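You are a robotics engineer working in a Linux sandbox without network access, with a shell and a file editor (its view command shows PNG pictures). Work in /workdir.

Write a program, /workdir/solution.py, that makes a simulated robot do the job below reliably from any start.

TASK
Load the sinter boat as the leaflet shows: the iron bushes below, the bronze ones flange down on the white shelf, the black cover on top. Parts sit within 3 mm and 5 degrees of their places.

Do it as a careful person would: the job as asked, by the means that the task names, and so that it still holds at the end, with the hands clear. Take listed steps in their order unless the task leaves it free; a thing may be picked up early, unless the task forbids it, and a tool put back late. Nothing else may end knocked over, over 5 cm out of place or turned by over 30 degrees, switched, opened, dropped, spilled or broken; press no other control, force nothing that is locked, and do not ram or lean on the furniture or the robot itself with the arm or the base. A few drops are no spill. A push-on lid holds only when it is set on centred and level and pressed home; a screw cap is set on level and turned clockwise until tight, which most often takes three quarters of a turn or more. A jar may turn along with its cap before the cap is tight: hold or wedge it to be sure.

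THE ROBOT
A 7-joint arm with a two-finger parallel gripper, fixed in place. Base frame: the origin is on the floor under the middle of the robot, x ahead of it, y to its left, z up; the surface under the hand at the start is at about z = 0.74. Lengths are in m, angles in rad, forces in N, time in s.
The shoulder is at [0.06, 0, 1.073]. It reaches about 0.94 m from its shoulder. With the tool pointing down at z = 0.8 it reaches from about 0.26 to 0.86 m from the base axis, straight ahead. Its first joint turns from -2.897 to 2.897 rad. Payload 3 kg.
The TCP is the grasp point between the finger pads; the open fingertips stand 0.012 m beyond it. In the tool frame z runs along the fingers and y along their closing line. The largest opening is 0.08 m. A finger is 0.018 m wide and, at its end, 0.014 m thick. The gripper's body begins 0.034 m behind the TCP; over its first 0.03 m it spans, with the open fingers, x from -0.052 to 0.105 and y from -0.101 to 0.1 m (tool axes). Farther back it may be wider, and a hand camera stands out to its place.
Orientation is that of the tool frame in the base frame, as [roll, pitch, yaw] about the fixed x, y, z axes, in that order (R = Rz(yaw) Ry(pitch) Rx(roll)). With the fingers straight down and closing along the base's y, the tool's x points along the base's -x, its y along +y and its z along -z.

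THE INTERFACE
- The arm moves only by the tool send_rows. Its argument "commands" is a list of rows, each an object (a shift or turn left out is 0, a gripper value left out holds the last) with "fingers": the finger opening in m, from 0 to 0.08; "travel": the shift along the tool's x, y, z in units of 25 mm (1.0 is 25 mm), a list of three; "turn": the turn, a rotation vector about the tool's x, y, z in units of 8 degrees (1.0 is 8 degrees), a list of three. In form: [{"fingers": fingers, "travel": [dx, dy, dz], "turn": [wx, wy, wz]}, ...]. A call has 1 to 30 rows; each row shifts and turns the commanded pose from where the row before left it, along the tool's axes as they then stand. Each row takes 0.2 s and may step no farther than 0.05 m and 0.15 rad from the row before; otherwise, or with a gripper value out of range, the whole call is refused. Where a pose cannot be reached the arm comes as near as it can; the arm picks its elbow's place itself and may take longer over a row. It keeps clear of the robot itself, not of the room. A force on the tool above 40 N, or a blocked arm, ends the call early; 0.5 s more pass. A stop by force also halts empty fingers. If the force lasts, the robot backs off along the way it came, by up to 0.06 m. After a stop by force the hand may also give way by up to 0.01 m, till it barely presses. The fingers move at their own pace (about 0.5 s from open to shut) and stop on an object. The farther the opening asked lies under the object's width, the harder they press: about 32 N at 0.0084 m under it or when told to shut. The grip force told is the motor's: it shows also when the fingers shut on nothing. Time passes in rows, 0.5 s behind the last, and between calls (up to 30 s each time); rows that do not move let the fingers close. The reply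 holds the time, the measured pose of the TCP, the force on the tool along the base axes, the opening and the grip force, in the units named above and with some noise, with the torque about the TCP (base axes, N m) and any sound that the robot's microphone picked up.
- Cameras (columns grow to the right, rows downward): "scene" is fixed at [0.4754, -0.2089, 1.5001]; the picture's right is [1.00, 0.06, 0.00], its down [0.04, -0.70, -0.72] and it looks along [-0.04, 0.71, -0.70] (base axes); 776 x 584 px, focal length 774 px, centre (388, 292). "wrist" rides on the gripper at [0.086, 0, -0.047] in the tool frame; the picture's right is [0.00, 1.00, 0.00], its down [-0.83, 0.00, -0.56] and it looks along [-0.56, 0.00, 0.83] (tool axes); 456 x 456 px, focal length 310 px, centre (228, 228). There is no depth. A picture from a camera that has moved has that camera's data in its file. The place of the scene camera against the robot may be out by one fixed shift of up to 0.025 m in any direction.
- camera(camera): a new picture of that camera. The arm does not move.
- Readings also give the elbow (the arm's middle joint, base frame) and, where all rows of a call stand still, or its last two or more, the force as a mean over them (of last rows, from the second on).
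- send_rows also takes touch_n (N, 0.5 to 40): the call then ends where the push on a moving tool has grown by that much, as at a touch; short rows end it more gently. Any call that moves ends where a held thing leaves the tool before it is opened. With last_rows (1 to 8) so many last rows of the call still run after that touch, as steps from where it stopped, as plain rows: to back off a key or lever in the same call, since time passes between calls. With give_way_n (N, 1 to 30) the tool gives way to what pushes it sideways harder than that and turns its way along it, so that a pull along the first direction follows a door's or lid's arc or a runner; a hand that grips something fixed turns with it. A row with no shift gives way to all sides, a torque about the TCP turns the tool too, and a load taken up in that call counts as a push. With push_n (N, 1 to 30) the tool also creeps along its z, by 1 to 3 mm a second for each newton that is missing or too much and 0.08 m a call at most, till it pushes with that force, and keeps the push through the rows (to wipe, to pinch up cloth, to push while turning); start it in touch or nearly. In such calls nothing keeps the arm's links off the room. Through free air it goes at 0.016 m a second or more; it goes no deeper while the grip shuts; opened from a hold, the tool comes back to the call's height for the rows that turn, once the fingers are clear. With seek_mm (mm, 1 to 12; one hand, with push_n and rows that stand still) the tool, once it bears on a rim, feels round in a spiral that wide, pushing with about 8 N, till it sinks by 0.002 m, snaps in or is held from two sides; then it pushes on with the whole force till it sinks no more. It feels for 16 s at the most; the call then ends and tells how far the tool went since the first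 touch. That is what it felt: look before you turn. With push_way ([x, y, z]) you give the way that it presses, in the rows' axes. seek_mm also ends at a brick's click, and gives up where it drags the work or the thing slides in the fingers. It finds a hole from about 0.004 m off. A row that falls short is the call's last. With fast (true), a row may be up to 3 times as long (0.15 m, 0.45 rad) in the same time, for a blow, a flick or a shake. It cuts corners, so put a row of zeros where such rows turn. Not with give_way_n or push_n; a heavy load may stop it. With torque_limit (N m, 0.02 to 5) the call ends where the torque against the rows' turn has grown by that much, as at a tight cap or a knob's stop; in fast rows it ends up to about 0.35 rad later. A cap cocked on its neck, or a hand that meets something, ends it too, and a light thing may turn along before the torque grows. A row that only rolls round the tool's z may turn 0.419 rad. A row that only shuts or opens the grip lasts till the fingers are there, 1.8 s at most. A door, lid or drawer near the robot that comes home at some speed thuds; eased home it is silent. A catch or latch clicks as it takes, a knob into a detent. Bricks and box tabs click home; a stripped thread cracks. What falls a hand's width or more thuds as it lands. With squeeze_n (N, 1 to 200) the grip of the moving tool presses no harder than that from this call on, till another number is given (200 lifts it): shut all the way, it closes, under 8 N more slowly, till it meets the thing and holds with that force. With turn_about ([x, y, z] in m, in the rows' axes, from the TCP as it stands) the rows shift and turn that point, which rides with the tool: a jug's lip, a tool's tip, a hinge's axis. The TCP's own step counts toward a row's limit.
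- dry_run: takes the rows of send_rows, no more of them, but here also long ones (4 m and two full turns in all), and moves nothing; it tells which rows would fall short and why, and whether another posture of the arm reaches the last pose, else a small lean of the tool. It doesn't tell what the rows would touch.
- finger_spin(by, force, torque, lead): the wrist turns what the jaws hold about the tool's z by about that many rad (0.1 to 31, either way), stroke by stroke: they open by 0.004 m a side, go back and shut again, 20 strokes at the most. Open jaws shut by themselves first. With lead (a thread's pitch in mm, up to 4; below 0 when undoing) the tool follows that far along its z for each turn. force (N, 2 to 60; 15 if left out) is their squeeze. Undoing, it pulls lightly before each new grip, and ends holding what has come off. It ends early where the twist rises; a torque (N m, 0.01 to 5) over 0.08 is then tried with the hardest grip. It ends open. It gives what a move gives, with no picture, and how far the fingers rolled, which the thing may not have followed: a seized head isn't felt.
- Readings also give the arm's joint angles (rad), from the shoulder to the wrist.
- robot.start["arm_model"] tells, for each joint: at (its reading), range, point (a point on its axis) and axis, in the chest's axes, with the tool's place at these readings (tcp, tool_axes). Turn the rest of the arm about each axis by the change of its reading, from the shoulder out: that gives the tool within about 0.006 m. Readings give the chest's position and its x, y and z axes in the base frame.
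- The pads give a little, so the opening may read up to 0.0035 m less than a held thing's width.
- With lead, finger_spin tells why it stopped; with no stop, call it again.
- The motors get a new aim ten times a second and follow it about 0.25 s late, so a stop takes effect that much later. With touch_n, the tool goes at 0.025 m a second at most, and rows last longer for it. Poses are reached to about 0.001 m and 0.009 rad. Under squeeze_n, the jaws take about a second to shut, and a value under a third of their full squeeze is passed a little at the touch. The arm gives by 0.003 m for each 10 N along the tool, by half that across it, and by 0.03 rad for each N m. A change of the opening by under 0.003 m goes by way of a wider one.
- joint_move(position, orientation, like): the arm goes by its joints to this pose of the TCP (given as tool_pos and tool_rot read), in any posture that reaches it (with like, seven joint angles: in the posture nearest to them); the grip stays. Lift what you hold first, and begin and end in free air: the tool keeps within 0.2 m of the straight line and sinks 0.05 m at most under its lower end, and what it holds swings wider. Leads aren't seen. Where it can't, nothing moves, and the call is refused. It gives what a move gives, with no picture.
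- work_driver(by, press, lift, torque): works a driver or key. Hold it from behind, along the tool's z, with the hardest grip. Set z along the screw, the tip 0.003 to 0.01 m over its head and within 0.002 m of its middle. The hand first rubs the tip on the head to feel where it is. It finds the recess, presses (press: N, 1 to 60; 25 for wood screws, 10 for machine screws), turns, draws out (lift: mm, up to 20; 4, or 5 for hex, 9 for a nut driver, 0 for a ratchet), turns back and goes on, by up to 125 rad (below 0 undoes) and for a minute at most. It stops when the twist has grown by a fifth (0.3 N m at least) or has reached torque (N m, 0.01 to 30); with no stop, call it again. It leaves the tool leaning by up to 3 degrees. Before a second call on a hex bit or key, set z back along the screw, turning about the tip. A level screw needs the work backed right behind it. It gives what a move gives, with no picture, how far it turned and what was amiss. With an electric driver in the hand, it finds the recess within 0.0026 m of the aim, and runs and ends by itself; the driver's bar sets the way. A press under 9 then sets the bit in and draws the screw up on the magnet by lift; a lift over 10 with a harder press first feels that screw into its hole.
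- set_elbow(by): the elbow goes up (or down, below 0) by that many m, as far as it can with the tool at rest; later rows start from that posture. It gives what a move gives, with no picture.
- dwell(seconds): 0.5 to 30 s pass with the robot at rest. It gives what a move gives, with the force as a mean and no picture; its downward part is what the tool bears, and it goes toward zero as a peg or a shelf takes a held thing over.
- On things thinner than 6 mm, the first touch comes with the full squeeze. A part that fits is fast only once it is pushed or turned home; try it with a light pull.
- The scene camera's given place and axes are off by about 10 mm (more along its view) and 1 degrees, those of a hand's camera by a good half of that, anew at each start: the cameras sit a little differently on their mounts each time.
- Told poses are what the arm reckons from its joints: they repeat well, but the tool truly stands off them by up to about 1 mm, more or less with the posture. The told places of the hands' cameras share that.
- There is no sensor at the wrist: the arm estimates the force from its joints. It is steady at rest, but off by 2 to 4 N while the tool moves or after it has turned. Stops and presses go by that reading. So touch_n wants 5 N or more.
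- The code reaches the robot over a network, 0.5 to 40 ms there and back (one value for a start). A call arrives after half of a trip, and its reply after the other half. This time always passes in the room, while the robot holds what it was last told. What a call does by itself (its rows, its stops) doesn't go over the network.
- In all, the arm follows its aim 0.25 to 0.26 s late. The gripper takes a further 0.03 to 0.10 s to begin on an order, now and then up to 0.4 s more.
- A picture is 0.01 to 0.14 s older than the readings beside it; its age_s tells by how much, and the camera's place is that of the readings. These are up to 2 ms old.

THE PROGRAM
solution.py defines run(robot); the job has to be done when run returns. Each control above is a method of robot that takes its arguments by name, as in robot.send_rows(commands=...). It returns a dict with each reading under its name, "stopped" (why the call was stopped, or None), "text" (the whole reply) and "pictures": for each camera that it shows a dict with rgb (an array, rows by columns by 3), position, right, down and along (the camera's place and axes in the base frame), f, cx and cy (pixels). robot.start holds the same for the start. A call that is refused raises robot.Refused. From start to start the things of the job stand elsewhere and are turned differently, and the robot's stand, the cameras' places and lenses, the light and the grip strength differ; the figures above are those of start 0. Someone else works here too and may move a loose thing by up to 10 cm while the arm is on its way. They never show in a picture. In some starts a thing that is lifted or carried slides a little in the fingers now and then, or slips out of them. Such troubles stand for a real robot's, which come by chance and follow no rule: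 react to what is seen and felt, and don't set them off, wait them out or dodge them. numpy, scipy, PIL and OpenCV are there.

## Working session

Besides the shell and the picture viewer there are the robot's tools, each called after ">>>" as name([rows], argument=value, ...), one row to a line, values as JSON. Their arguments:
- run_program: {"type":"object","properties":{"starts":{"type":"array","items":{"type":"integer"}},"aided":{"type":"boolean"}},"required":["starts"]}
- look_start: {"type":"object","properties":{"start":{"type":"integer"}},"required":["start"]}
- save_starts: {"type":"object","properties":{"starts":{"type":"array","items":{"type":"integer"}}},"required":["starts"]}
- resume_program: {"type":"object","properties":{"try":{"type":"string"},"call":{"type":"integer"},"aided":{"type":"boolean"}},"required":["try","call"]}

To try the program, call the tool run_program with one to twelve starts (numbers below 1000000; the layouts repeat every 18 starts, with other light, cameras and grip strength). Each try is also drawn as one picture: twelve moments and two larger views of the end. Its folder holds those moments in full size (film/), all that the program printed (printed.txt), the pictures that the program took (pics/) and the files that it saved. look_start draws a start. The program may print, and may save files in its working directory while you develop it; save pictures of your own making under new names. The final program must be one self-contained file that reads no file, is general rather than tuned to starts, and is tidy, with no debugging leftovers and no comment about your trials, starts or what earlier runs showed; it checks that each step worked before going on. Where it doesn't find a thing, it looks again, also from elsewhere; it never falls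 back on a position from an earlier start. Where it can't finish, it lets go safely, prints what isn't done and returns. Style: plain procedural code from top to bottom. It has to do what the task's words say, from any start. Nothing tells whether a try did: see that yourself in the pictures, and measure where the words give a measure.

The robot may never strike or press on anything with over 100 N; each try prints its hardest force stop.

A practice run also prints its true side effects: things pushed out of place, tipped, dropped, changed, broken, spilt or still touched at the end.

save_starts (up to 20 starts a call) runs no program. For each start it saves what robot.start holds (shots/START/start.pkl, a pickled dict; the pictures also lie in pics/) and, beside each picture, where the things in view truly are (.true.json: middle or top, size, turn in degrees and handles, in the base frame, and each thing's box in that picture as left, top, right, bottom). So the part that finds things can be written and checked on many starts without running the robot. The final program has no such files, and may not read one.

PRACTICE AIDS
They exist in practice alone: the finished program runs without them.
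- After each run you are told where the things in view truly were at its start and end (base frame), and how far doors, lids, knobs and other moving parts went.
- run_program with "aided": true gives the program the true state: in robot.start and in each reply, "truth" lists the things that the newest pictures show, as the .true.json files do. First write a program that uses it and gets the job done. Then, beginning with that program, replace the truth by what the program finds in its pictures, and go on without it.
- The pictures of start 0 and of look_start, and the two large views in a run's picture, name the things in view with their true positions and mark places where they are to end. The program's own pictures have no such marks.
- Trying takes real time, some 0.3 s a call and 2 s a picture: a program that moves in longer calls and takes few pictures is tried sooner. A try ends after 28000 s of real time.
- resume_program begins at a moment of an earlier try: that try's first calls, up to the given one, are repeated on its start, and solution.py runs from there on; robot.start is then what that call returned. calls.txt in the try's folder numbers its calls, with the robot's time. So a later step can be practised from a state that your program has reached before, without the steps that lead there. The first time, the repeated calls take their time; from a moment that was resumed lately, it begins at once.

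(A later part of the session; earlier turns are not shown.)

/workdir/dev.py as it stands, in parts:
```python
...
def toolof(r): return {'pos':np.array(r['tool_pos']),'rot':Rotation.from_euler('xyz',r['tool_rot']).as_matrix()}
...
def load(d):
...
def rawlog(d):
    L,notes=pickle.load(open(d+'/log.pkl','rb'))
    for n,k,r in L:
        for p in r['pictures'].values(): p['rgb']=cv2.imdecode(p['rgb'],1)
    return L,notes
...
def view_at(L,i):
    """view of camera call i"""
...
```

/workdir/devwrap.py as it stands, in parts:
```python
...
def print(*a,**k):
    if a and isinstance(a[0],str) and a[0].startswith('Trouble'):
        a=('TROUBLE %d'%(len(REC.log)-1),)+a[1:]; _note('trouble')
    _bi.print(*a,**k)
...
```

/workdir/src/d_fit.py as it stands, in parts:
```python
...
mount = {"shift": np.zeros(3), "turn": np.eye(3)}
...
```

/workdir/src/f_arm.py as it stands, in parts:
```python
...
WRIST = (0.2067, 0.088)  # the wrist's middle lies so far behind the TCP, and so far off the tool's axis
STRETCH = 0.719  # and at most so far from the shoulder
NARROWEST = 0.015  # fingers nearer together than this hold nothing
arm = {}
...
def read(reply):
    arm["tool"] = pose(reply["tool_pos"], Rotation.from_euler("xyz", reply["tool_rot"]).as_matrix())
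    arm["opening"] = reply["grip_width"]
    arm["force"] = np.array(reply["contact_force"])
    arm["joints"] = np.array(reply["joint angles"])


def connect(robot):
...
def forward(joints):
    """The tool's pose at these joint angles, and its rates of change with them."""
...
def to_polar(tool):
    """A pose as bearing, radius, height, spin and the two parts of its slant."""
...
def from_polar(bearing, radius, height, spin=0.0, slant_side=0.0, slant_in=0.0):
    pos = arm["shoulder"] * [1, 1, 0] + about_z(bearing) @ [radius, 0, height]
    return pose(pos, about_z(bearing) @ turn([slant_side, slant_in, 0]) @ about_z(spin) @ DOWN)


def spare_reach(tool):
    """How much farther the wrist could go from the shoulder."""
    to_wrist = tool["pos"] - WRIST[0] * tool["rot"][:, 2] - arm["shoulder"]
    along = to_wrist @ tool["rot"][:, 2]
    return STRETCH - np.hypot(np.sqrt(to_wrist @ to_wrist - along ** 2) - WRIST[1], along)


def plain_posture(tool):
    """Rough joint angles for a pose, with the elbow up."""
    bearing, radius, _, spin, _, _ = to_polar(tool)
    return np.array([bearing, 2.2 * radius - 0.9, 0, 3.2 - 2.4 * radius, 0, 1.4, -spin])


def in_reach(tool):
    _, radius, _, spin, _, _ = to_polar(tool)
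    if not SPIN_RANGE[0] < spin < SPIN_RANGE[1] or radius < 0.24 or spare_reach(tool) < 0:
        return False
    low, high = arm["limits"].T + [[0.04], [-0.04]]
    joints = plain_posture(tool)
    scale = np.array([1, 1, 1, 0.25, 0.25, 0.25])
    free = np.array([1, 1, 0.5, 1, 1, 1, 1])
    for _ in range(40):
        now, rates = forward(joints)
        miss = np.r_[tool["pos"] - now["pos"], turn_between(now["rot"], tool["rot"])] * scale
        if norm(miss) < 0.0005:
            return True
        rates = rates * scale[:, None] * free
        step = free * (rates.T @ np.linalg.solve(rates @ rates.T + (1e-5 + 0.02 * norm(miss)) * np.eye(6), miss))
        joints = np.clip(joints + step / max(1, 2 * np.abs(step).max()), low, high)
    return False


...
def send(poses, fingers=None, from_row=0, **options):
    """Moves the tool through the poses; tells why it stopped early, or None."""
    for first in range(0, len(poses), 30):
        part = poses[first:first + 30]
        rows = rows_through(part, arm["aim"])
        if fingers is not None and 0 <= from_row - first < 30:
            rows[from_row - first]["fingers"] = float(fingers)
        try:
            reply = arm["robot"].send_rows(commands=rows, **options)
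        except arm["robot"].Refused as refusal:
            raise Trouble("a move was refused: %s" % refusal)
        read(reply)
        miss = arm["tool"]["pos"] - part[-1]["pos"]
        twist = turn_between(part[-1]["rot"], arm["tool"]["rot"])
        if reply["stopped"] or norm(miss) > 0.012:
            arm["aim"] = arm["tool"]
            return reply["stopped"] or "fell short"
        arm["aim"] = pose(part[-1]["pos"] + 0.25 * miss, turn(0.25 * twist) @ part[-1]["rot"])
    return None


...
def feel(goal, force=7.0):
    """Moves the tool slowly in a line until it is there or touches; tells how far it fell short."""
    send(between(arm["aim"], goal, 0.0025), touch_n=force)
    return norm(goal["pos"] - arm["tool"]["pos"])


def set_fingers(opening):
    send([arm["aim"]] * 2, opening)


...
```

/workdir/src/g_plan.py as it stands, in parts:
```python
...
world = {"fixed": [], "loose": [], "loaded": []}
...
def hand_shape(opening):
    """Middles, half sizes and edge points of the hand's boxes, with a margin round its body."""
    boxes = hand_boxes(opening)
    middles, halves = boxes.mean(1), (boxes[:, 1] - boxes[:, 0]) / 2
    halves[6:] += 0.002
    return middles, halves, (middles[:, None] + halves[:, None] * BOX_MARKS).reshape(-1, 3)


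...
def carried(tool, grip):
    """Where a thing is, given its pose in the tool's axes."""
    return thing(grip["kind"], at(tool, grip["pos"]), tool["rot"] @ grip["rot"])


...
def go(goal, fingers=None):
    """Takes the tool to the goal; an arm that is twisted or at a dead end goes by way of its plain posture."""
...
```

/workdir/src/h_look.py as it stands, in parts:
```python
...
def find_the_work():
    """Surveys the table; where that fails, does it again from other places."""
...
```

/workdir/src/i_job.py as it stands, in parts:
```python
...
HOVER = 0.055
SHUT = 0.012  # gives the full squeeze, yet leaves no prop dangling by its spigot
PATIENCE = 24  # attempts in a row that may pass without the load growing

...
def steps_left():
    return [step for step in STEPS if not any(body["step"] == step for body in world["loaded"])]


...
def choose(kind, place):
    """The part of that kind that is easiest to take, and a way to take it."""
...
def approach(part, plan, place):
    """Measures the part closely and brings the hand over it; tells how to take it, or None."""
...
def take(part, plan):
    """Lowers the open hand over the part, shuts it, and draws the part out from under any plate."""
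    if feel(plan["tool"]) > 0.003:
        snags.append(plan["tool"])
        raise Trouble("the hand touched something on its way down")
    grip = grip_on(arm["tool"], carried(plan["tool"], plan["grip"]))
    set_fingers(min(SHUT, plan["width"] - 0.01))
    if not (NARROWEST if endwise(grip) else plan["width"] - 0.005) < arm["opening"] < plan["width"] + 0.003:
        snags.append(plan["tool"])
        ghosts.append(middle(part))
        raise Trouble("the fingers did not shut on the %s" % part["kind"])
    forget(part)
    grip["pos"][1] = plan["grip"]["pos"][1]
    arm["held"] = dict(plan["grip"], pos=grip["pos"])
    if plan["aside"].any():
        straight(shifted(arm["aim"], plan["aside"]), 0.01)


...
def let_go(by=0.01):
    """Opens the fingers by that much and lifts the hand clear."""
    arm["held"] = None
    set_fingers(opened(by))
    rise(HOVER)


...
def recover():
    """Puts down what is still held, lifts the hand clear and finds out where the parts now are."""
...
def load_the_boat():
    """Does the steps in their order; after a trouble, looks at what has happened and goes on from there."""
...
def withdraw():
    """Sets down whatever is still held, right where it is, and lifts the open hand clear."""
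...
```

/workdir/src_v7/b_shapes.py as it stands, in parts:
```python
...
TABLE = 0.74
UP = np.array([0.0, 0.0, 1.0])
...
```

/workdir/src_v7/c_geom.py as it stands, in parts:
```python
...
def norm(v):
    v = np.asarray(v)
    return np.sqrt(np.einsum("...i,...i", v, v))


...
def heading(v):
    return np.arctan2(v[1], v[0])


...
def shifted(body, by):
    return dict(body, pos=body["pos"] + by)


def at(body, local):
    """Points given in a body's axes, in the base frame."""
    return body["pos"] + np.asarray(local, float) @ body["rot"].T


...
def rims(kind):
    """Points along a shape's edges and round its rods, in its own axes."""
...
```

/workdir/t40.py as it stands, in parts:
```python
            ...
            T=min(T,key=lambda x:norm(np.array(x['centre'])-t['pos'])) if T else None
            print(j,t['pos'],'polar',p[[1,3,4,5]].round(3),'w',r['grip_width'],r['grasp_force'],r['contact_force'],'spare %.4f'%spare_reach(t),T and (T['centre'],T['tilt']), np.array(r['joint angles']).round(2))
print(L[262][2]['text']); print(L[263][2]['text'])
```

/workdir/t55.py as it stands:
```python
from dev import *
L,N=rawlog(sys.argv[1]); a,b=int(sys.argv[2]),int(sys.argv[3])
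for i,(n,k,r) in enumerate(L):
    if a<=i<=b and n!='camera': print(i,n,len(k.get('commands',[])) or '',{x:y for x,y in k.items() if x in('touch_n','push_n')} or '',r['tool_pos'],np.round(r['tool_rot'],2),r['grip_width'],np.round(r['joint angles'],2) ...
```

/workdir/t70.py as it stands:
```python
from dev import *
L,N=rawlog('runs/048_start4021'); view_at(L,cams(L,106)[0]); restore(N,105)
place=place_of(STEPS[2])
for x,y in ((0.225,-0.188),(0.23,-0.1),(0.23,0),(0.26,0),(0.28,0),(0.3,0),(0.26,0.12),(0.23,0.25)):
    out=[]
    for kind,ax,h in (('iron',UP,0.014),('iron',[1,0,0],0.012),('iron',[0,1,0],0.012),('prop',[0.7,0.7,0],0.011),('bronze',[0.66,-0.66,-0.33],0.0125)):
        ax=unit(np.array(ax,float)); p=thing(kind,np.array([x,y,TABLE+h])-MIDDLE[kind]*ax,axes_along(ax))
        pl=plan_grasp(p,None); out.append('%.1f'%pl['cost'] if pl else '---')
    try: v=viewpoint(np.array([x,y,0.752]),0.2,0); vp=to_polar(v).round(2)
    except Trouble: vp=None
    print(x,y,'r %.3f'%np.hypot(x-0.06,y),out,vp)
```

>>> run_program(starts=[4050,4051,4052,4053,4054,4055,4068,4070], aided=true)

```text
start 4050: the program ran to its end; ended at 1002 s after 459 calls; force stops 0; side effects: sb prop0 broken; picture: runs/049_start4050/film.png
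truly, at the start (base frame, m): long iron bush middle [0.301, 0.507, 0.754], turned 37.0 degrees; flanged bronze bush middle [0.245, 0.765, 0.757], turned -21.0 degrees; long iron bush middle [0.136, 0.719, 0.754], turned -171.0 degrees; flanged bronze bush middle [0.32, 0.807, 0.757], turned -138.0 degrees; long iron bush middle [0.043, 0.746, 0.754], turned -136.0 degrees; flanged bronze bush middle [0.229, 0.832, 0.757], turned 62.0 degrees; ceramic prop middle [0.439, 0.681, 0.77], turned 99.0 degrees; ceramic prop middle [0.638, 0.206, 0.77], turned -131.0 degrees; ceramic prop middle [0.777, 0.225, 0.77], turned -113.0 degrees; ceramic prop middle [0.365, 0.456, 0.77], turned 94.0 degrees; ceramic shelf middle [0.569, 0.616, 0.75], turned -19.0 degrees; graphite cover middle [0.687, 0.376, 0.758], turned -48.0 degrees; sinter boat base middle [0.449, 0.541, 0.76], turned -45.0 degrees
truly, at the end (base frame, m): long iron bush middle [0.481, 0.509, 0.774], turned 17.0 degrees; flanged bronze bush middle [0.449, 0.54, 0.823], turned -53.0 degrees; long iron bush middle [0.416, 0.574, 0.774], turned 150.0 degrees; flanged bronze bush middle [0.416, 0.573, 0.823], turned -79.0 degrees; long iron bush middle [0.449, 0.541, 0.774], turned 178.0 degrees; flanged bronze bush middle [0.482, 0.507, 0.823], turned 98.0 degrees; ceramic prop middle [-3.822, 3.977, -59.976], turned 48.0 degrees; ceramic prop middle [0.511, 0.479, 0.79], turned -106.0 degrees; ceramic prop middle [0.387, 0.603, 0.842], turned -85.0 degrees; ceramic prop middle [0.386, 0.603, 0.79], turned 82.0 degrees; ceramic shelf middle [0.449, 0.54, 0.814], turned -45.0 degrees; graphite cover middle [0.687, 0.376, 0.758], turned -48.0 degrees; sinter boat base middle [0.449, 0.541, 0.76], turned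 -45.0 degrees
TROUBLE left prop [0.315 0.074 0.777] 2.5415926535897935
TROUBLE 172 a move stopped: stopped in row 8: the held thing left the tool; the commanded pose is now the measured one
TROUBLE 233 a move stopped: stopped in row 10: the held thing left the tool; the commanded pose is now the measured one
Giving up: no prop was found
Not done
clock 1002 real 1331 cpu 318 calls 460

start 4051: the program ran to its end; ended at 1025 s after 397 calls; force stops 0; side effects: none; picture: runs/049_start4051/film.png
truly, at the start (base frame, m): long iron bush middle [0.739, 0.222, 0.76], turned -149.0 degrees; flanged bronze bush middle [0.785, 0.353, 0.754], turned 26.0 degrees; long iron bush middle [0.844, 0.401, 0.754], turned -24.0 degrees; flanged bronze bush middle [0.766, 0.048, 0.751], turned -87.0 degrees; long iron bush middle [0.45, 0.239, 0.754], turned 33.0 degrees; flanged bronze bush middle [0.65, 0.202, 0.757], turned 51.0 degrees; ceramic prop middle [0.493, 0.114, 0.77], turned -160.0 degrees; ceramic prop middle [0.518, 0.068, 0.77], turned -145.0 degrees; ceramic prop middle [0.491, -0.097, 0.77], turned 144.0 degrees; ceramic prop middle [0.557, -0.262, 0.77], turned -154.0 degrees; ceramic shelf middle [0.694, -0.389, 0.76], turned 91.0 degrees; graphite cover middle [0.758, -0.276, 0.758], turned -81.0 degrees; sinter boat base middle [0.65, 0.015, 0.76], turned -90.0 degrees
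truly, at the end (base frame, m): long iron bush middle [0.651, 0.015, 0.774], turned -167.0 degrees; flanged bronze bush middle [0.651, -0.031, 0.823], turned -67.0 degrees; long iron bush middle [0.65, -0.031, 0.774], turned -141.0 degrees; flanged bronze bush middle [0.651, 0.061, 0.823], turned -152.0 degrees; long iron bush middle [0.651, 0.061, 0.774], turned 1.0 degrees; flanged bronze bush middle [0.651, 0.014, 0.823], turned 2.0 degrees; ceramic prop middle [0.651, 0.103, 0.79], turned -175.0 degrees; ceramic prop middle [0.325, 0.006, 0.77], turned -152.0 degrees; ceramic prop middle [0.65, -0.073, 0.79], turned 157.0 degrees; ceramic prop middle [0.651, 0.103, 0.842], turned -126.0 degrees; ceramic shelf middle [0.651, 0.015, 0.814], turned 90.0 degrees; graphite cover middle [0.758, -0.276, 0.758], turned -81.0 degrees; sinter boat base middle [0.65, 0.015, 0.76], turned -90.0 degrees
TROUBLE left prop [0.325 0.005 0.777] 3.141592653589793
TROUBLE 266 a move stopped: fell short
TROUBLE 277 a move stopped: fell short
TROUBLE 288 a move stopped: fell short
TROUBLE 299 a move stopped: fell short
TROUBLE 310 a move stopped: fell short
TROUBLE 321 a move stopped: fell short
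TROUBLE 332 a move stopped: fell short
TROUBLE 343 a move stopped: fell short
TROUBLE 354 a move stopped: fell short
TROUBLE 365 a move stopped: fell short
TROUBLE 376 a move stopped: fell short
TROUBLE 387 a move stopped: fell short
Not done
clock 1025 real 1353 cpu 348 calls 398

start 4052: the program ran to its end; ended at 535 s after 210 calls; force stops 0; side effects: sb long2 on the floor; picture: runs/049_start4052/film.png
truly, at the start (base frame, m): long iron bush middle [0.237, 0.747, 0.76], turned -70.0 degrees; flanged bronze bush middle [0.461, 0.54, 0.751], turned -5.0 degrees; long iron bush middle [0.527, 0.611, 0.754], turned -114.0 degrees; flanged bronze bush middle [0.282, 0.711, 0.757], turned -2.0 degrees; long iron bush middle [0.371, 0.328, 0.754], turned 34.0 degrees; flanged bronze bush middle [0.645, 0.562, 0.751], turned -76.0 degrees; ceramic prop middle [0.601, 0.271, 0.77], turned 67.0 degrees; ceramic prop middle [0.815, 0.127, 0.77], turned -111.0 degrees; ceramic prop middle [0.643, 0.297, 0.77], turned 56.0 degrees; ceramic prop middle [0.451, 0.335, 0.77], turned 114.0 degrees; ceramic shelf middle [0.73, 0.062, 0.75], turned 126.0 degrees; graphite cover middle [0.838, 0.338, 0.758], turned -50.0 degrees; sinter boat base middle [0.555, 0.435, 0.76], turned -45.0 degrees; bush carrier tray middle [0.343, 0.689, 0.743], turned 29.0 degrees
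truly, at the end (base frame, m): long iron bush middle [0.555, 0.435, 0.774], turned -102.0 degrees; flanged bronze bush middle [0.461, 0.54, 0.751], turned -5.0 degrees; long iron bush middle [0.523, 0.467, 0.774], turned -121.0 degrees; flanged bronze bush middle [0.282, 0.711, 0.757], turned -2.0 degrees; flanged bronze bush middle [0.645, 0.562, 0.751], turned -76.0 degrees; ceramic prop middle [0.601, 0.271, 0.77], turned 67.0 degrees; ceramic prop middle [0.815, 0.127, 0.77], turned -111.0 degrees; ceramic prop middle [0.643, 0.297, 0.77], turned 56.0 degrees; ceramic prop middle [0.451, 0.335, 0.77], turned 114.0 degrees; ceramic shelf middle [0.73, 0.062, 0.75], turned 126.0 degrees; graphite cover middle [0.838, 0.338, 0.758], turned -50.0 degrees; sinter boat base middle [0.555, 0.435, 0.76], turned -45.0 degrees; bush carrier tray middle [0.343, 0.689, 0.743], turned 29.0 degrees
TROUBLE left iron [0.297 0.118 0.766] 2.5415926535897935
Giving up: no iron was found
Not done
clock 535 real 965 cpu 292 calls 211

start 4053: the program crashed; ended at 171 s after 50 calls; force stops 0; side effects: none; picture: runs/049_start4053/film.png
truly, at the start (base frame, m): long iron bush middle [0.821, 0.131, 0.754], turned -15.0 degrees; flanged bronze bush middle [0.777, 0.269, 0.756], turned -18.0 degrees; long iron bush middle [0.67, 0.451, 0.76], turned 66.0 degrees; flanged bronze bush middle [0.503, 0.154, 0.751], turned 161.0 degrees; long iron bush middle [0.83, 0.303, 0.754], turned -157.0 degrees; flanged bronze bush middle [0.712, 0.504, 0.754], turned 32.0 degrees; ceramic prop middle [0.774, -0.056, 0.77], turned -162.0 degrees; ceramic prop middle [0.554, -0.228, 0.77], turned -120.0 degrees; ceramic prop middle [0.463, -0.038, 0.77], turned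 35.0 degrees; ceramic prop middle [0.658, -0.366, 0.77], turned 42.0 degrees; ceramic shelf middle [0.705, -0.227, 0.764], turned -72.0 degrees; graphite cover middle [0.791, -0.2, 0.758], turned -72.0 degrees; bush carrier tray middle [0.692, 0.37, 0.743], turned -3.0 degrees; sinter boat base middle [0.65, 0.065, 0.76], turned -90.0 degrees
truly, at the end (base frame, m): long iron bush middle [0.821, 0.131, 0.754], turned -15.0 degrees; flanged bronze bush middle [0.777, 0.269, 0.756], turned -18.0 degrees; long iron bush middle [0.674, 0.385, 0.76], turned 66.0 degrees; flanged bronze bush middle [0.503, 0.154, 0.751], turned 161.0 degrees; long iron bush middle [0.83, 0.303, 0.754], turned -157.0 degrees; flanged bronze bush middle [0.712, 0.504, 0.754], turned 32.0 degrees; ceramic prop middle [0.774, -0.056, 0.77], turned -162.0 degrees; ceramic prop middle [0.554, -0.228, 0.77], turned -120.0 degrees; ceramic prop middle [0.463, -0.038, 0.77], turned 35.0 degrees; ceramic prop middle [0.658, -0.366, 0.77], turned 42.0 degrees; ceramic shelf middle [0.705, -0.227, 0.764], turned -72.0 degrees; graphite cover middle [0.791, -0.2, 0.758], turned -72.0 degrees; bush carrier tray middle [0.692, 0.37, 0.743], turned -3.0 degrees; bronze powder tin middle [1.01, 0.51, 0.785], turned -81.0 degrees; sieve lid middle [0.695, 0.795, 0.756], turned -90.0 degrees; catch pan middle [0.605, 0.795, 0.753], turned -90.0 degrees
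clock 171 real 450 cpu 101 calls 51
Traceback (most recent call last):
  File "solution.py", line 2078, in run
    with contextlib.redirect_stdout(buf): _run2(robot)
                                          ~~~~~^^^^^^^
  File "solution.py", line 2064, in run
    try: _run(REC)
         ~~~~^^^^^
  File "solution.py", line 1981, in run
    plan = approach(part, plan, None)
  File "solution.py", line 1729, in approach
    sure = remeasure(part, views) < 0.004
           ~~~~~~~~~^^^^^^^^^^^^^
  File "solution.py", line 1698, in remeasure
    raise Trouble("the %s is not where it was" % part["kind"])
<run_path>.Trouble: the iron is not where it was

start 4054: the program ran to its end; ended at 696 s after 300 calls; force stops 0; side effects: none; picture: runs/049_start4054/film.png
truly, at the start (base frame, m): long iron bush middle [0.43, 0.118, 0.754], turned -27.0 degrees; flanged bronze bush middle [0.625, 0.14, 0.755], turned -98.0 degrees; long iron bush middle [0.635, 0.38, 0.76], turned -54.0 degrees; flanged bronze bush middle [0.7, 0.007, 0.751], turned 13.0 degrees; long iron bush middle [0.747, 0.277, 0.76], turned -156.0 degrees; flanged bronze bush middle [0.61, 0.311, 0.755], turned -144.0 degrees; ceramic prop middle [0.762, -0.04, 0.77], turned 85.0 degrees; ceramic prop middle [0.743, -0.081, 0.77], turned -70.0 degrees; ceramic prop middle [0.581, -0.279, 0.77], turned 80.0 degrees; ceramic prop middle [0.505, -0.439, 0.77], turned 152.0 degrees; ceramic shelf middle [0.448, -0.263, 0.75], turned 124.0 degrees; graphite cover middle [0.745, -0.293, 0.758], turned -89.0 degrees; sinter boat base middle [0.6, -0.035, 0.76], turned -90.0 degrees; plate rest middle [0.7, -0.294, 0.747], turned -89.0 degrees
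truly, at the end (base frame, m): long iron bush middle [0.601, -0.035, 0.774], turned -45.0 degrees; flanged bronze bush middle [0.602, -0.082, 0.823], turned 85.0 degrees; long iron bush middle [0.601, -0.082, 0.774], turned -82.0 degrees; flanged bronze bush middle [0.602, -0.035, 0.823], turned -63.0 degrees; long iron bush middle [0.601, 0.011, 0.774], turned -177.0 degrees; flanged bronze bush middle [0.602, 0.011, 0.823], turned 128.0 degrees; ceramic prop middle [0.601, -0.124, 0.842], turned 164.0 degrees; ceramic prop middle [0.602, 0.052, 0.842], turned -3.0 degrees; ceramic prop middle [0.601, 0.052, 0.79], turned 108.0 degrees; ceramic prop middle [0.601, -0.123, 0.79], turned -163.0 degrees; ceramic shelf middle [0.602, -0.036, 0.814], turned 90.0 degrees; graphite cover middle [0.602, -0.036, 0.86], turned -90.0 degrees; sinter boat base middle [0.601, -0.035, 0.76], turned -90.0 degrees; plate rest middle [0.701, -0.294, 0.747], turned -89.0 degrees
TROUBLE left iron [ 0.299 -0.114  0.767] 2.5415926535897935
Done
clock 696 real 1071 cpu 220 calls 301

start 4055: the program crashed; ended at 211 s after 51 calls; force stops 0; side effects: sb prop2 is still touched; picture: runs/049_start4055/film.png
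truly, at the start (base frame, m): long iron bush middle [0.812, -0.134, 0.754], turned 116.0 degrees; flanged bronze bush middle [0.65, 0.16, 0.755], turned 70.0 degrees; long iron bush middle [0.48, 0.133, 0.754], turned 124.0 degrees; flanged bronze bush middle [0.717, 0.107, 0.751], turned 140.0 degrees; long iron bush middle [0.767, 0.034, 0.754], turned -144.0 degrees; flanged bronze bush middle [0.803, 0.148, 0.751], turned -174.0 degrees; ceramic prop middle [0.541, 0.014, 0.77], turned 86.0 degrees; ceramic prop middle [0.754, -0.042, 0.77], turned 116.0 degrees; ceramic prop middle [0.547, -0.17, 0.77], turned 33.0 degrees; ceramic prop middle [0.496, -0.424, 0.77], turned -131.0 degrees; ceramic shelf middle [0.71, -0.308, 0.764], turned -101.0 degrees; graphite cover middle [0.799, -0.326, 0.758], turned -101.0 degrees
truly, at the end (base frame, m): long iron bush middle [0.812, -0.134, 0.754], turned 116.0 degrees; flanged bronze bush middle [0.65, 0.16, 0.755], turned 70.0 degrees; long iron bush middle [0.48, 0.133, 0.754], turned 124.0 degrees; flanged bronze bush middle [0.717, 0.107, 0.751], turned 140.0 degrees; long iron bush middle [0.767, 0.034, 0.754], turned -144.0 degrees; flanged bronze bush middle [0.803, 0.148, 0.751], turned -174.0 degrees; ceramic prop middle [0.541, 0.014, 0.77], turned 86.0 degrees; ceramic prop middle [0.754, -0.042, 0.77], turned 116.0 degrees; ceramic prop middle [0.325, 0.014, 0.921], turned 55.0 degrees; ceramic prop middle [0.496, -0.424, 0.77], turned -131.0 degrees; ceramic shelf middle [0.71, -0.308, 0.764], turned -101.0 degrees; graphite cover middle [0.799, -0.326, 0.758], turned -101.0 degrees; sinter boat base middle [0.65, -0.035, 0.76], turned -90.0 degrees
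clock 211 real 780 cpu 238 calls 52
Traceback (most recent call last):
  File "solution.py", line 2078, in run
    with contextlib.redirect_stdout(buf): _run2(robot)
                                          ~~~~~^^^^^^^
  File "solution.py", line 2064, in run
    try: _run(REC)
         ~~~~^^^^^
  File "solution.py", line 1988, in run
    go(shifted(tool, 0.04 * UP)); feel(tool); let_go(0.04)
    ~~^^^^^^^^^^^^^^^^^^^^^^^^^^
  File "solution.py", line 1366, in go
    move(way[0] + way[1], fingers, len(way[0]))
    ~~~~^^^^^^^^^^^^^^^^^^^^^^^^^^^^^^^^^^^^^^^
  File "solution.py", line 920, in move
    raise Trouble("a move stopped: %s" % why)
<run_path>.Trouble: a move stopped: fell short

start 4068: the program ran to its end; ended at 689 s after 325 calls; force stops 0; side effects: sb prop0 broken; picture: runs/049_start4068/film.png
truly, at the start (base frame, m): long iron bush middle [0.301, 0.507, 0.754], turned 37.0 degrees; flanged bronze bush middle [0.245, 0.765, 0.757], turned -21.0 degrees; long iron bush middle [0.136, 0.719, 0.754], turned -171.0 degrees; flanged bronze bush middle [0.32, 0.807, 0.757], turned -138.0 degrees; long iron bush middle [0.043, 0.746, 0.754], turned -136.0 degrees; flanged bronze bush middle [0.229, 0.832, 0.757], turned 62.0 degrees; ceramic prop middle [0.439, 0.681, 0.77], turned 99.0 degrees; ceramic prop middle [0.638, 0.206, 0.77], turned -131.0 degrees; ceramic prop middle [0.777, 0.225, 0.77], turned -113.0 degrees; ceramic prop middle [0.365, 0.456, 0.77], turned 94.0 degrees; ceramic shelf middle [0.569, 0.616, 0.75], turned -19.0 degrees; graphite cover middle [0.687, 0.376, 0.758], turned -48.0 degrees
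truly, at the end (base frame, m): long iron bush middle [0.481, 0.509, 0.774], turned 18.0 degrees; flanged bronze bush middle [0.448, 0.54, 0.823], turned -53.0 degrees; long iron bush middle [0.416, 0.573, 0.774], turned 149.0 degrees; flanged bronze bush middle [0.415, 0.574, 0.823], turned -75.0 degrees; long iron bush middle [0.448, 0.541, 0.774], turned 178.0 degrees; flanged bronze bush middle [0.48, 0.508, 0.823], turned -61.0 degrees; ceramic prop middle [-3.821, 3.978, -59.976], turned 43.0 degrees; ceramic prop middle [0.51, 0.479, 0.79], turned -105.0 degrees; ceramic prop middle [0.387, 0.603, 0.842], turned -85.0 degrees; ceramic prop middle [0.386, 0.603, 0.79], turned 82.0 degrees; ceramic shelf middle [0.448, 0.541, 0.814], turned -45.0 degrees; graphite cover middle [0.687, 0.376, 0.758], turned -48.0 degrees
TROUBLE left prop [0.32  0.049 0.777] 2.5415926535897935
Giving up: no prop was found
Not done
clock 689 real 1091 cpu 246 calls 326

start 4070: the program crashed; ended at 174 s after 46 calls; force stops 0; side effects: none; picture: runs/049_start4070/film.png
truly, at the start (base frame, m): long iron bush middle [0.237, 0.747, 0.76], turned -70.0 degrees; flanged bronze bush middle [0.461, 0.54, 0.751], turned -5.0 degrees; long iron bush middle [0.527, 0.611, 0.754], turned -114.0 degrees; flanged bronze bush middle [0.282, 0.711, 0.757], turned -2.0 degrees; long iron bush middle [0.371, 0.328, 0.754], turned 34.0 degrees; flanged bronze bush middle [0.645, 0.563, 0.751], turned -76.0 degrees; ceramic prop middle [0.601, 0.271, 0.77], turned 67.0 degrees; ceramic prop middle [0.815, 0.128, 0.77], turned -111.0 degrees; ceramic prop middle [0.643, 0.298, 0.77], turned 56.0 degrees; ceramic prop middle [0.451, 0.335, 0.77], turned 114.0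 degrees; ceramic shelf middle [0.73, 0.062, 0.75], turned 126.0 degrees; graphite cover middle [0.838, 0.338, 0.758], turned -50.0 degrees
truly, at the end (base frame, m): long iron bush middle [0.237, 0.747, 0.76], turned -70.0 degrees; flanged bronze bush middle [0.463, 0.543, 0.751], turned -1.0 degrees; long iron bush middle [0.527, 0.611, 0.754], turned -114.0 degrees; flanged bronze bush middle [0.282, 0.711, 0.757], turned -2.0 degrees; long iron bush middle [0.371, 0.328, 0.754], turned 34.0 degrees; ceramic prop middle [0.451, 0.335, 0.77], turned 114.0 degrees; graphite cover middle [0.838, 0.338, 0.758], turned -50.0 degrees; sinter boat base middle [0.555, 0.435, 0.76], turned -45.0 degrees; bush carrier tray middle [0.343, 0.689, 0.743], turned 29.0 degrees; leaflet middle [0.775, 0.647, 0.873], turned -43.0 degrees; plate rest middle [0.803, 0.309, 0.747], turned -50.0 degrees
clock 174 real 632 cpu 155 calls 47
Traceback (most recent call last):
  File "solution.py", line 2078, in run
    with contextlib.redirect_stdout(buf): _run2(robot)
                                          ~~~~~^^^^^^^
  File "solution.py", line 2064, in run
    try: _run(REC)
         ~~~~^^^^^
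  File "solution.py", line 1988, in run
    go(shifted(tool, 0.04 * UP)); feel(tool); let_go(0.04)
    ~~^^^^^^^^^^^^^^^^^^^^^^^^^^
  File "solution.py", line 1366, in go
    move(way[0] + way[1], fingers, len(way[0]))
    ~~~~^^^^^^^^^^^^^^^^^^^^^^^^^^^^^^^^^^^^^^^
  File "solution.py", line 920, in move
    raise Trouble("a move stopped: %s" % why)
<run_path>.Trouble: a move stopped: stopped in row 7: the held thing left the tool; the commanded pose is now the measured one
```

```bash
cd /workdir && python3 t55.py runs/049_start4051 46 56 | cut -c1-150; python3 t55.py runs/049_start4051 254 279| cut -c1-150; python3 t55.py runs/049_start4055 48 52| cut -c1-150; python3 - <<'E'
from dev import *
for d,i in (('runs/049_start4051',266),('runs/049_start4055',51)):
    L,N=rawlog(d); t=L[i][2]['text']; print(t[t.find('chest axes'):][:700]); print([k for k in L[i][2]])
    print(L[50][2].get('grasp_force'),[ (r['grasp_force'],r['grip_width']) for n,k,r in L if n=='send_rows' and any(0<c.get('fingers',1)<0.014 for c in k['commands'])])
L,N=rawlog('runs/048_start4015');print([ (r['grasp_force'],r['grip_width']) for n,k,r in L if n=='send_rows' and any(c.get('fingers',1)<0.014 for c in k['commands'])])
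E
```

```text
47 send_rows 19  [0.5138, 0.1018, 0.8971] [-3.14 -0.2  -1.43] 0.08 [ 0.45  0.07 -0.19  2.49 -0.31  0.62 -1.2 ] 
49 send_rows 10  [0.5189, 0.0671, 0.8278] [-3.14  0.   -1.42] 0.0369 [ 0.33  0.25 -0.17  2.52  0.11  0.38 -1.66] 
51 send_rows 7  [0.5189, 0.0671, 0.8279] [-3.14  0.   -1.42] 0.0369 [ 0.33  0.24 -0.17  2.52  0.11  0.38 -1.66] 
52 send_rows 22 {'touch_n': 7.0} [0.5194, 0.0676, 0.7731] [-3.14  0.   -1.42] 0.0369 [ 0.32  0.41 -0.13  2.48  0.21  0.26 -1.73] 
53 send_rows 2  [0.5193, 0.0676, 0.7728] [-3.14  0.   -1.42] 0.0215 [ 0.32  0.41 -0.13  2.48  0.21  0.26 -1.73] 
54 send_rows 30  [0.325, 0.0052, 0.917] [ 3.14  0.   -1.55] 0.0215 [ 2.27  1.2  -1.94  3.02  1.16  1.25 -2.35] 
55 send_rows 5  [0.3244, 0.0056, 0.8167] [ 3.14  0.   -1.55] 0.0215 [ 2.04  1.01 -1.45  2.99  1.59  1.   -2.51] 
56 send_rows 16 {'touch_n': 7.0} [0.3255, 0.0055, 0.7775] [ 3.14  0.   -1.55] 0.0215 [ 1.89  1.01 -1.24  2.93  1.76  0.96 -2.59] 
255 send_rows 10  [0.3033, 0.175, 0.9997] [-3.14 -0.45 -2.51] 0.0796 [ 1.17 -0.45 -0.53  2.62 -0.18  1.37  0.18] 
257 send_rows 10  [0.3559, 0.0518, 0.9998] [ 3.14 -0.45 -2.96] 0.0796 [ 0.92 -0.51 -0.72  2.61 -0.26  1.4   0.26] 
259 send_rows 10  [0.3486, -0.0819, 1.0001] [-3.14 -0.45  2.87] 0.0796 [ 0.62 -0.58 -0.86  2.6  -0.34  1.43  0.35] 
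261 send_rows 10  [0.2849, -0.1989, 0.9999] [-3.14 -0.45  2.41] 0.0796 [ 0.3  -0.69 -0.98  2.6  -0.43  1.47  0.46] 
263 send_rows 30  [0.3236, 0.0716, 0.9314] [ 3.14 -0.45 -1.55] 0.0796 [ 1.12 -0.62 -0.69  2.92 -0.83  1.18 -0.51] 
264 send_rows 3  [0.3235, 0.0716, 0.8855] [ 3.14 -0.45 -1.55] 0.0796 [ 1.15 -0.44 -0.78  2.94 -0.9   0.98 -0.45] 
266 send_rows 25  [0.3254, 0.0058, 0.913] [ 3.14 -0.14 -1.55] 0.0372 [ 0.89 -0.96 -1.04  3.03 -1.09  1.12 -0.77] 
267 send_rows 2  [0.3254, 0.0058, 0.913] [ 3.14 -0.14 -1.55] 0.0471 [ 0.89 -0.96 -1.04  3.03 -1.09  1.12 -0.77] 
268 send_rows 3  [0.3248, 0.0054, 0.9676] [ 3.14 -0.14 -1.55] 0.0471 [ 0.87 -1.1  -0.86  2.98 -0.92  1.31 -0.82] 
269 send_rows 12  [0.3302, 0.0194, 0.9907] [-3.14 -0.2  -1.94] 0.08 [ 0.88 -0.96 -0.73  2.9  -0.74  1.33 -0.46] 
271 send_rows 18  [0.3219, -0.082, 0.9747] [-3.14  0.25 -1.6 ] 0.08 [ 0.58 -1.36 -1.15  2.9  -0.87  1.36 -1.21] 
273 send_rows 17  [0.353, -0.0099, 0.9896] [-3.14 -0.   -0.5 ] 0.08 [ 1.02 -1.34 -1.05  2.86 -1.01  1.48 -1.87] 
275 send_rows 27  [0.3238, 0.0716, 0.8847] [ 3.14 -0.44 -1.55] 0.08 [ 1.25 -0.48 -0.9   2.93 -0.96  1.03 -0.41] 
277 send_rows 25  [0.3254, 0.0052, 0.9208] [-3.14 -0.14 -1.55] 0.0372 [ 0.92 -1.04 -1.05  3.02 -1.1   1.2  -0.75] 
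278 send_rows 2  [0.3254, 0.0052, 0.9208] [-3.14 -0.14 -1.55] 0.0471 [ 0.92 -1.04 -1.05  3.02 -1.1   1.2  -0.75] 
279 send_rows 3  [0.3241, 0.0049, 0.9764] [-3.14 -0.14 -1.55] 0.0471 [ 0.9  -1.16 -0.87  2.97 -0.93  1.37 -0.8 ] 
48 send_rows 23 {'touch_n': 7.0} [0.5467, -0.1714, 0.7721] [ 3.14  0.   -1.91] 0.0367 [ 0.08  0.53 -0.36  2.29  0.49  0.4  -1.92] 
49 send_rows 2  [0.5466, -0.1715, 0.7726] [ 3.14  0.   -1.91] 0.0211 [ 0.08  0.53 -0.36  2.29  0.48  0.4  -1.92] 
50 send_rows 30  [0.3253, 0.0136, 1.0193] [-3.14  0.   -1.52] 0.0211 [ 0.33 -0.95 -0.3   2.96 -0.26  1.12 -1.35] 
51 send_rows 10  [0.325, 0.0135, 0.9241] [-3.14  0.   -1.52] 0.0211 [ 0.86 -1.09 -1.09  3.03 -1.04  1.14 -0.86] 
chest axes: [[1.0, 0.0, -0.0001], [0.0, 1.0, 0.0], [0.0001, 0.0, 1.0]]
['stopped', 'text', 'clock', 'tool_pos', 'tool_rot', 'contact_force', 'torque', 'grip_width', 'grasp_force', 'joint angles', 'elbow', 'out of reach, approached as far as the arm can', "joints allow a turn about the tool's z of", 'chest position', 'chest axes', 'truth', 'pictures']
None [(23.3, 0.0215), (23.9, 0.0232), (24.1, 0.0238), (24.3, 0.0232), (22.6, 0.0215), (21.9, 0.0215), (23.7, 0.0538), (23.9, 0.0194), (21.9, 0.0196), (21.3, 0.0192), (21.6, 0.0213)]
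chest axes: [[1.0, 0.0001, 0.0], [-0.0001, 1.0, 0.0], [0.0, 0.0, 1.0]]
['stopped', 'text', 'clock', 'tool_pos', 'tool_rot', 'contact_force', 'torque', 'grip_width', 'grasp_force', 'joint angles', 'elbow', 'out of reach, approached as far as the arm can', "joints allow a turn about the tool's z of", 'chest position', 'chest axes', 'truth', 'pictures']
36.9 [(36.3, 0.0211)]
[(29.0, 0.023), (29.1, 0.0238), (28.7, 0.023), (29.4, 0.0212), (29.6, 0.0212), (28.7, 0.0538), (28.8, 0.0193), (29.6, 0.0194), (28.8, 0.0191), (29.4, 0.0212), (28.8, 0.0211), (29.0, 0.0536)]
```

```bash
cd /workdir && cat > t71.py <<'E'
from dev import *
for d in ('runs/049_start4051','runs/049_start4054','runs/049_start4068','runs/048_start4015'):
    L,N=pickle.load(open(d+'/log.pkl','rb')); out=[]
    for i,(n,k,r) in enumerate(L):
        if n=='send_rows' and any(c.get('fingers',1)<0.014 for c in k['commands']):
            out.append('%d:%.0f/%.0f'%(r['grip_width']*1000,r['grasp_force'],L[i+1][2]['grasp_force']))
    print(d,' '.join(out))
L,N=rawlog('runs/049_start4051'); view_at(L,2)
for j4 in (2.8,2.9,2.95,3.0,3.036):
    t,_=forward(np.array([0,-0.6,0,j4,0,0.75,0])); print(j4,to_polar(t).round(3),'d %.4f'%(STRETCH-spare_reach(t)))
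for i in (54,55,56,263,264,266,268,269,271,273): print(i,'%.4f'%(STRETCH-spare_reach(toolof(L[i][2]))),np.round(L[i][2]['joint angles'],2))
# the smallest such distance that ordinary runs asked for
m=[]
for d in glob.glob('runs/04[348]_*'):
    L,N=pickle.load(open(d+'/log.pkl','rb'))
    m.append(min((STRETCH-spare_reach(toolof(r)),r['joint angles'][3]) for n,k,r in L if n=='send_rows'))
print(np.round(sorted(m)[:12],3))
E
python3 t71.py
```

```text
runs/049_start4051 21:23/23 23:24/24 23:24/24 23:24/24 21:23/22 21:22/22 53:24/24 19:24/24 19:22/22 19:21/22 21:22/22
runs/049_start4054 23:22/22 23:21/22 23:22/22 23:22/22 21:20/20 21:22/21 53:22/22 19:22/22 19:20/20 19:21/21 21:20/20 21:21/21 53:22/22
runs/049_start4068 21:30/31 23:35/35 23:35/36 23:35/35 21:32/32 21:32/32 54:35/34 19:31/31 19:32/32 18:31/31 21:32/32
runs/048_start4015 23:29/28 23:29/29 23:29/29 21:29/29 21:30/29 53:29/29 19:29/29 19:30/29 19:29/29 21:29/29 21:29/29 53:29/29
2.8 [-0.     0.374  1.035  0.001  0.001 -0.192] d 0.2890
2.9 [-0.     0.337  0.988  0.001  0.001 -0.092] d 0.2567
2.95 [-0.     0.317  0.966  0.001  0.001 -0.042] d 0.2404
3.0 [-0.     0.296  0.945  0.001  0.001  0.008] d 0.2241
3.036 [-0.     0.28   0.931  0.001  0.001  0.044] d 0.2124
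54 0.1842 [ 2.27  1.2  -1.94  3.02  1.16  1.25 -2.35]
55 0.1834 [ 2.04  1.01 -1.45  2.99  1.59  1.   -2.51]
56 0.1986 [ 1.89  1.01 -1.24  2.93  1.76  0.96 -2.59]
263 0.2305 [ 1.12 -0.62 -0.69  2.92 -0.83  1.18 -0.51]
264 0.2223 [ 1.15 -0.44 -0.78  2.94 -0.9   0.98 -0.45]
266 0.1854 [ 0.89 -0.96 -1.04  3.03 -1.09  1.12 -0.77]
268 0.2052 [ 0.87 -1.1  -0.86  2.98 -0.92  1.31 -0.82]
269 0.2398 [ 0.88 -0.96 -0.73  2.9  -0.74  1.33 -0.46]
271 0.2321 [ 0.58 -1.36 -1.15  2.9  -0.87  1.36 -1.21]
273 0.2386 [ 1.02 -1.34 -1.05  2.86 -1.01  1.48 -1.87]
[[0.237 2.962]
 [0.238 2.96 ]
 [0.264 2.873]
 [0.265 2.876]
 [0.265 2.876]
 [0.277 2.836]
 [0.293 2.782]
 [0.305 2.749]
 [0.315 2.719]
 [0.316 2.716]
 [0.317 2.712]
 [0.318 2.707]]
```

```bash
cd /workdir && cat > t72.py <<'E'
from dev import *
def wr(r):
    t=toolof(r); return norm((t['pos']-WRIST[0]*t['rot'][:,2])[:2]-[0.06,0])
m=[];h=[]
for d in glob.glob('runs/0[34]*'):
    try: L,N=pickle.load(open(d+'/log.pkl','rb'))
    except Exception: continue
    if d.startswith('runs/049'): continue
    h.append(wr(L[0][2])); m.append(min((round(wr(r),3),r['tool_pos'][2],d[5:],i) for i,(n,k,r) in enumerate(L) if n=='send_rows'))
print(np.round(sorted(h)[:10],3)); print(sorted(m)[:14])
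E
python3 t72.py
```

```text
[0.318 0.323 0.33  0.332 0.335 0.338 0.338 0.344 0.351 0.356]
[(np.float64(0.243), 1.058, '045_start3080', 314), (np.float64(0.319), 1.0901, '048_start4047', 292), (np.float64(0.321), 0.8857, '031_start220', 100), (np.float64(0.322), 0.7725, '035_start3016', 218), (np.float64(0.322), 0.7729, '038_start3034', 107), (np.float64(0.322), 0.829, '044_start3070', 105), (np.float64(0.323), 0.7728, '043_start3052', 107), (np.float64(0.33), 1.0686, '043_start3059', 237), (np.float64(0.332), 1.0292, '044_start3064', 243), (np.float64(0.334), 0.985, '045_start3081', 126), (np.float64(0.335), 1.0503, '031_start232', 518), (np.float64(0.34), 1.0827, '037_start3030', 246), (np.float64(0.344), 1.0201, '044_start3066', 239), (np.float64(0.346), 0.8133, '045_start3075', 77)]
```

```bash
cd /workdir && python3 - <<'E'
def sub(f,a,b):
    s=open(f).read(); assert s.count(a)==1,(f,a,s.count(a)); open(f,'w').write(s.replace(a,b))
sub('src/f_arm.py','''STRETCH = 0.719  # and at most so far from the shoulder
''','''FOLD, STRETCH = 0.22, 0.719  # and at least and at most so far from the shoulder
''')
sub('src/f_arm.py','''def plain_posture(tool):''','''def cramped(tool):
    """Whether the elbow would have to fold too far, at this pose or on the way up from it."""
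    x, y, z = tool["pos"] - WRIST[0] * tool["rot"][:, 2] - arm["shoulder"]
    return np.hypot(np.hypot(x, y) - WRIST[1], max(z, 0)) < FOLD


def plain_posture(tool):''')
sub('src/f_arm.py','radius < 0.24 or spare_reach(tool) < 0:','radius < 0.22 or cramped(tool) or spare_reach(tool) < 0:')
sub('src/i_job.py','''    set_fingers(min(SHUT, plan["width"] - 0.01))''','''    set_fingers(SPIGOT if part["kind"] == "prop" else 0.0)''')
sub('src/i_job.py','''SHUT = 0.012  # gives the full squeeze, yet leaves no prop dangling by its spigot
''','''SPIGOT = 0.011  # fingers that shut no farther squeeze a prop fully, yet leave none dangling by its spigot
''')
E
awk 'length>120' src/*.py; python3 t70.py
cat > p_strip.py <<'E'

# probe: a part is left, unrecorded, in the strip next to the robot
def run(robot):
    connect(robot)
    find_the_work()
    boat = world["fixed"][0]
    rng = np.random.default_rng(int(abs(mount["shift"][0]) * 1e7))
    kind = ["iron", "iron", "prop", "bronze"][rng.integers(4)]
    for _ in range(3):
        try:
            part, plan = choose(kind, None)
            plan = approach(part, plan, None)
            take(part, plan)
            normal = heading(boat["rot"][:, 1])
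            tool = from_polar(normal + rng.uniform(-0.5, 0.5), rng.uniform(0.225, 0.265), 0.8, rng.choice([0, np.pi]), 0, 0.46)
            low = min(at(carried(tool, arm["held"]), rims(kind))[:, 2].min(), at(tool, hand_shape(0.06)[2])[:, 2].min())
            tool = shifted(tool, (TABLE + 0.001 - low) * UP)
            go(shifted(tool, 0.04 * UP)); feel(tool); let_go(0.04)
            print("TROUBLE left", kind, tool["pos"], to_polar(tool)[[1, 3]])
            break
        except Trouble as trouble:
            print("Trouble: probe", trouble); recover()
    try:
        load_the_boat()
    except Hopeless as reason:
        print("Giving up:", reason)
    withdraw()
    print("Done" if not steps_left() else "Not done")
E
./build.sh probe p_strip.py
```

```text
0.225 -0.188 r 0.250 ['4.0', '5.5', '5.5', '10.0', '9.2'] [-0.85  0.29  0.89  0.   -0.    0.2 ]
0.23 -0.1 r 0.197 ['---', '---', '---', '---', '---'] [-0.53  0.26  0.87  0.   -0.    0.45]
0.23 0 r 0.170 ['---', '---', '---', '---', '---'] [-0.    0.24  0.87  0.   -0.    0.45]
0.26 0 r 0.200 ['---', '---', '---', '---', '---'] [-0.    0.27  0.87  0.   -0.    0.45]
0.28 0 r 0.220 ['4.6', '5.5', '10.6', '5.5', '9.3'] [-0.    0.29  0.87  0.   -0.    0.45]
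0.3 0 r 0.240 ['4.0', '5.5', '8.6', '5.5', '9.3'] [-0.    0.28  0.89  0.   -0.    0.2 ]
0.26 0.12 r 0.233 ['4.0', '5.5', '5.5', '5.5', '9.5'] [ 0.54  0.27  0.89  0.   -0.    0.2 ]
0.23 0.25 r 0.302 ['3.3', '5.6', '5.5', '5.5', '9.5'] [ 0.97  0.34  0.89  0.   -0.    0.2 ]
```

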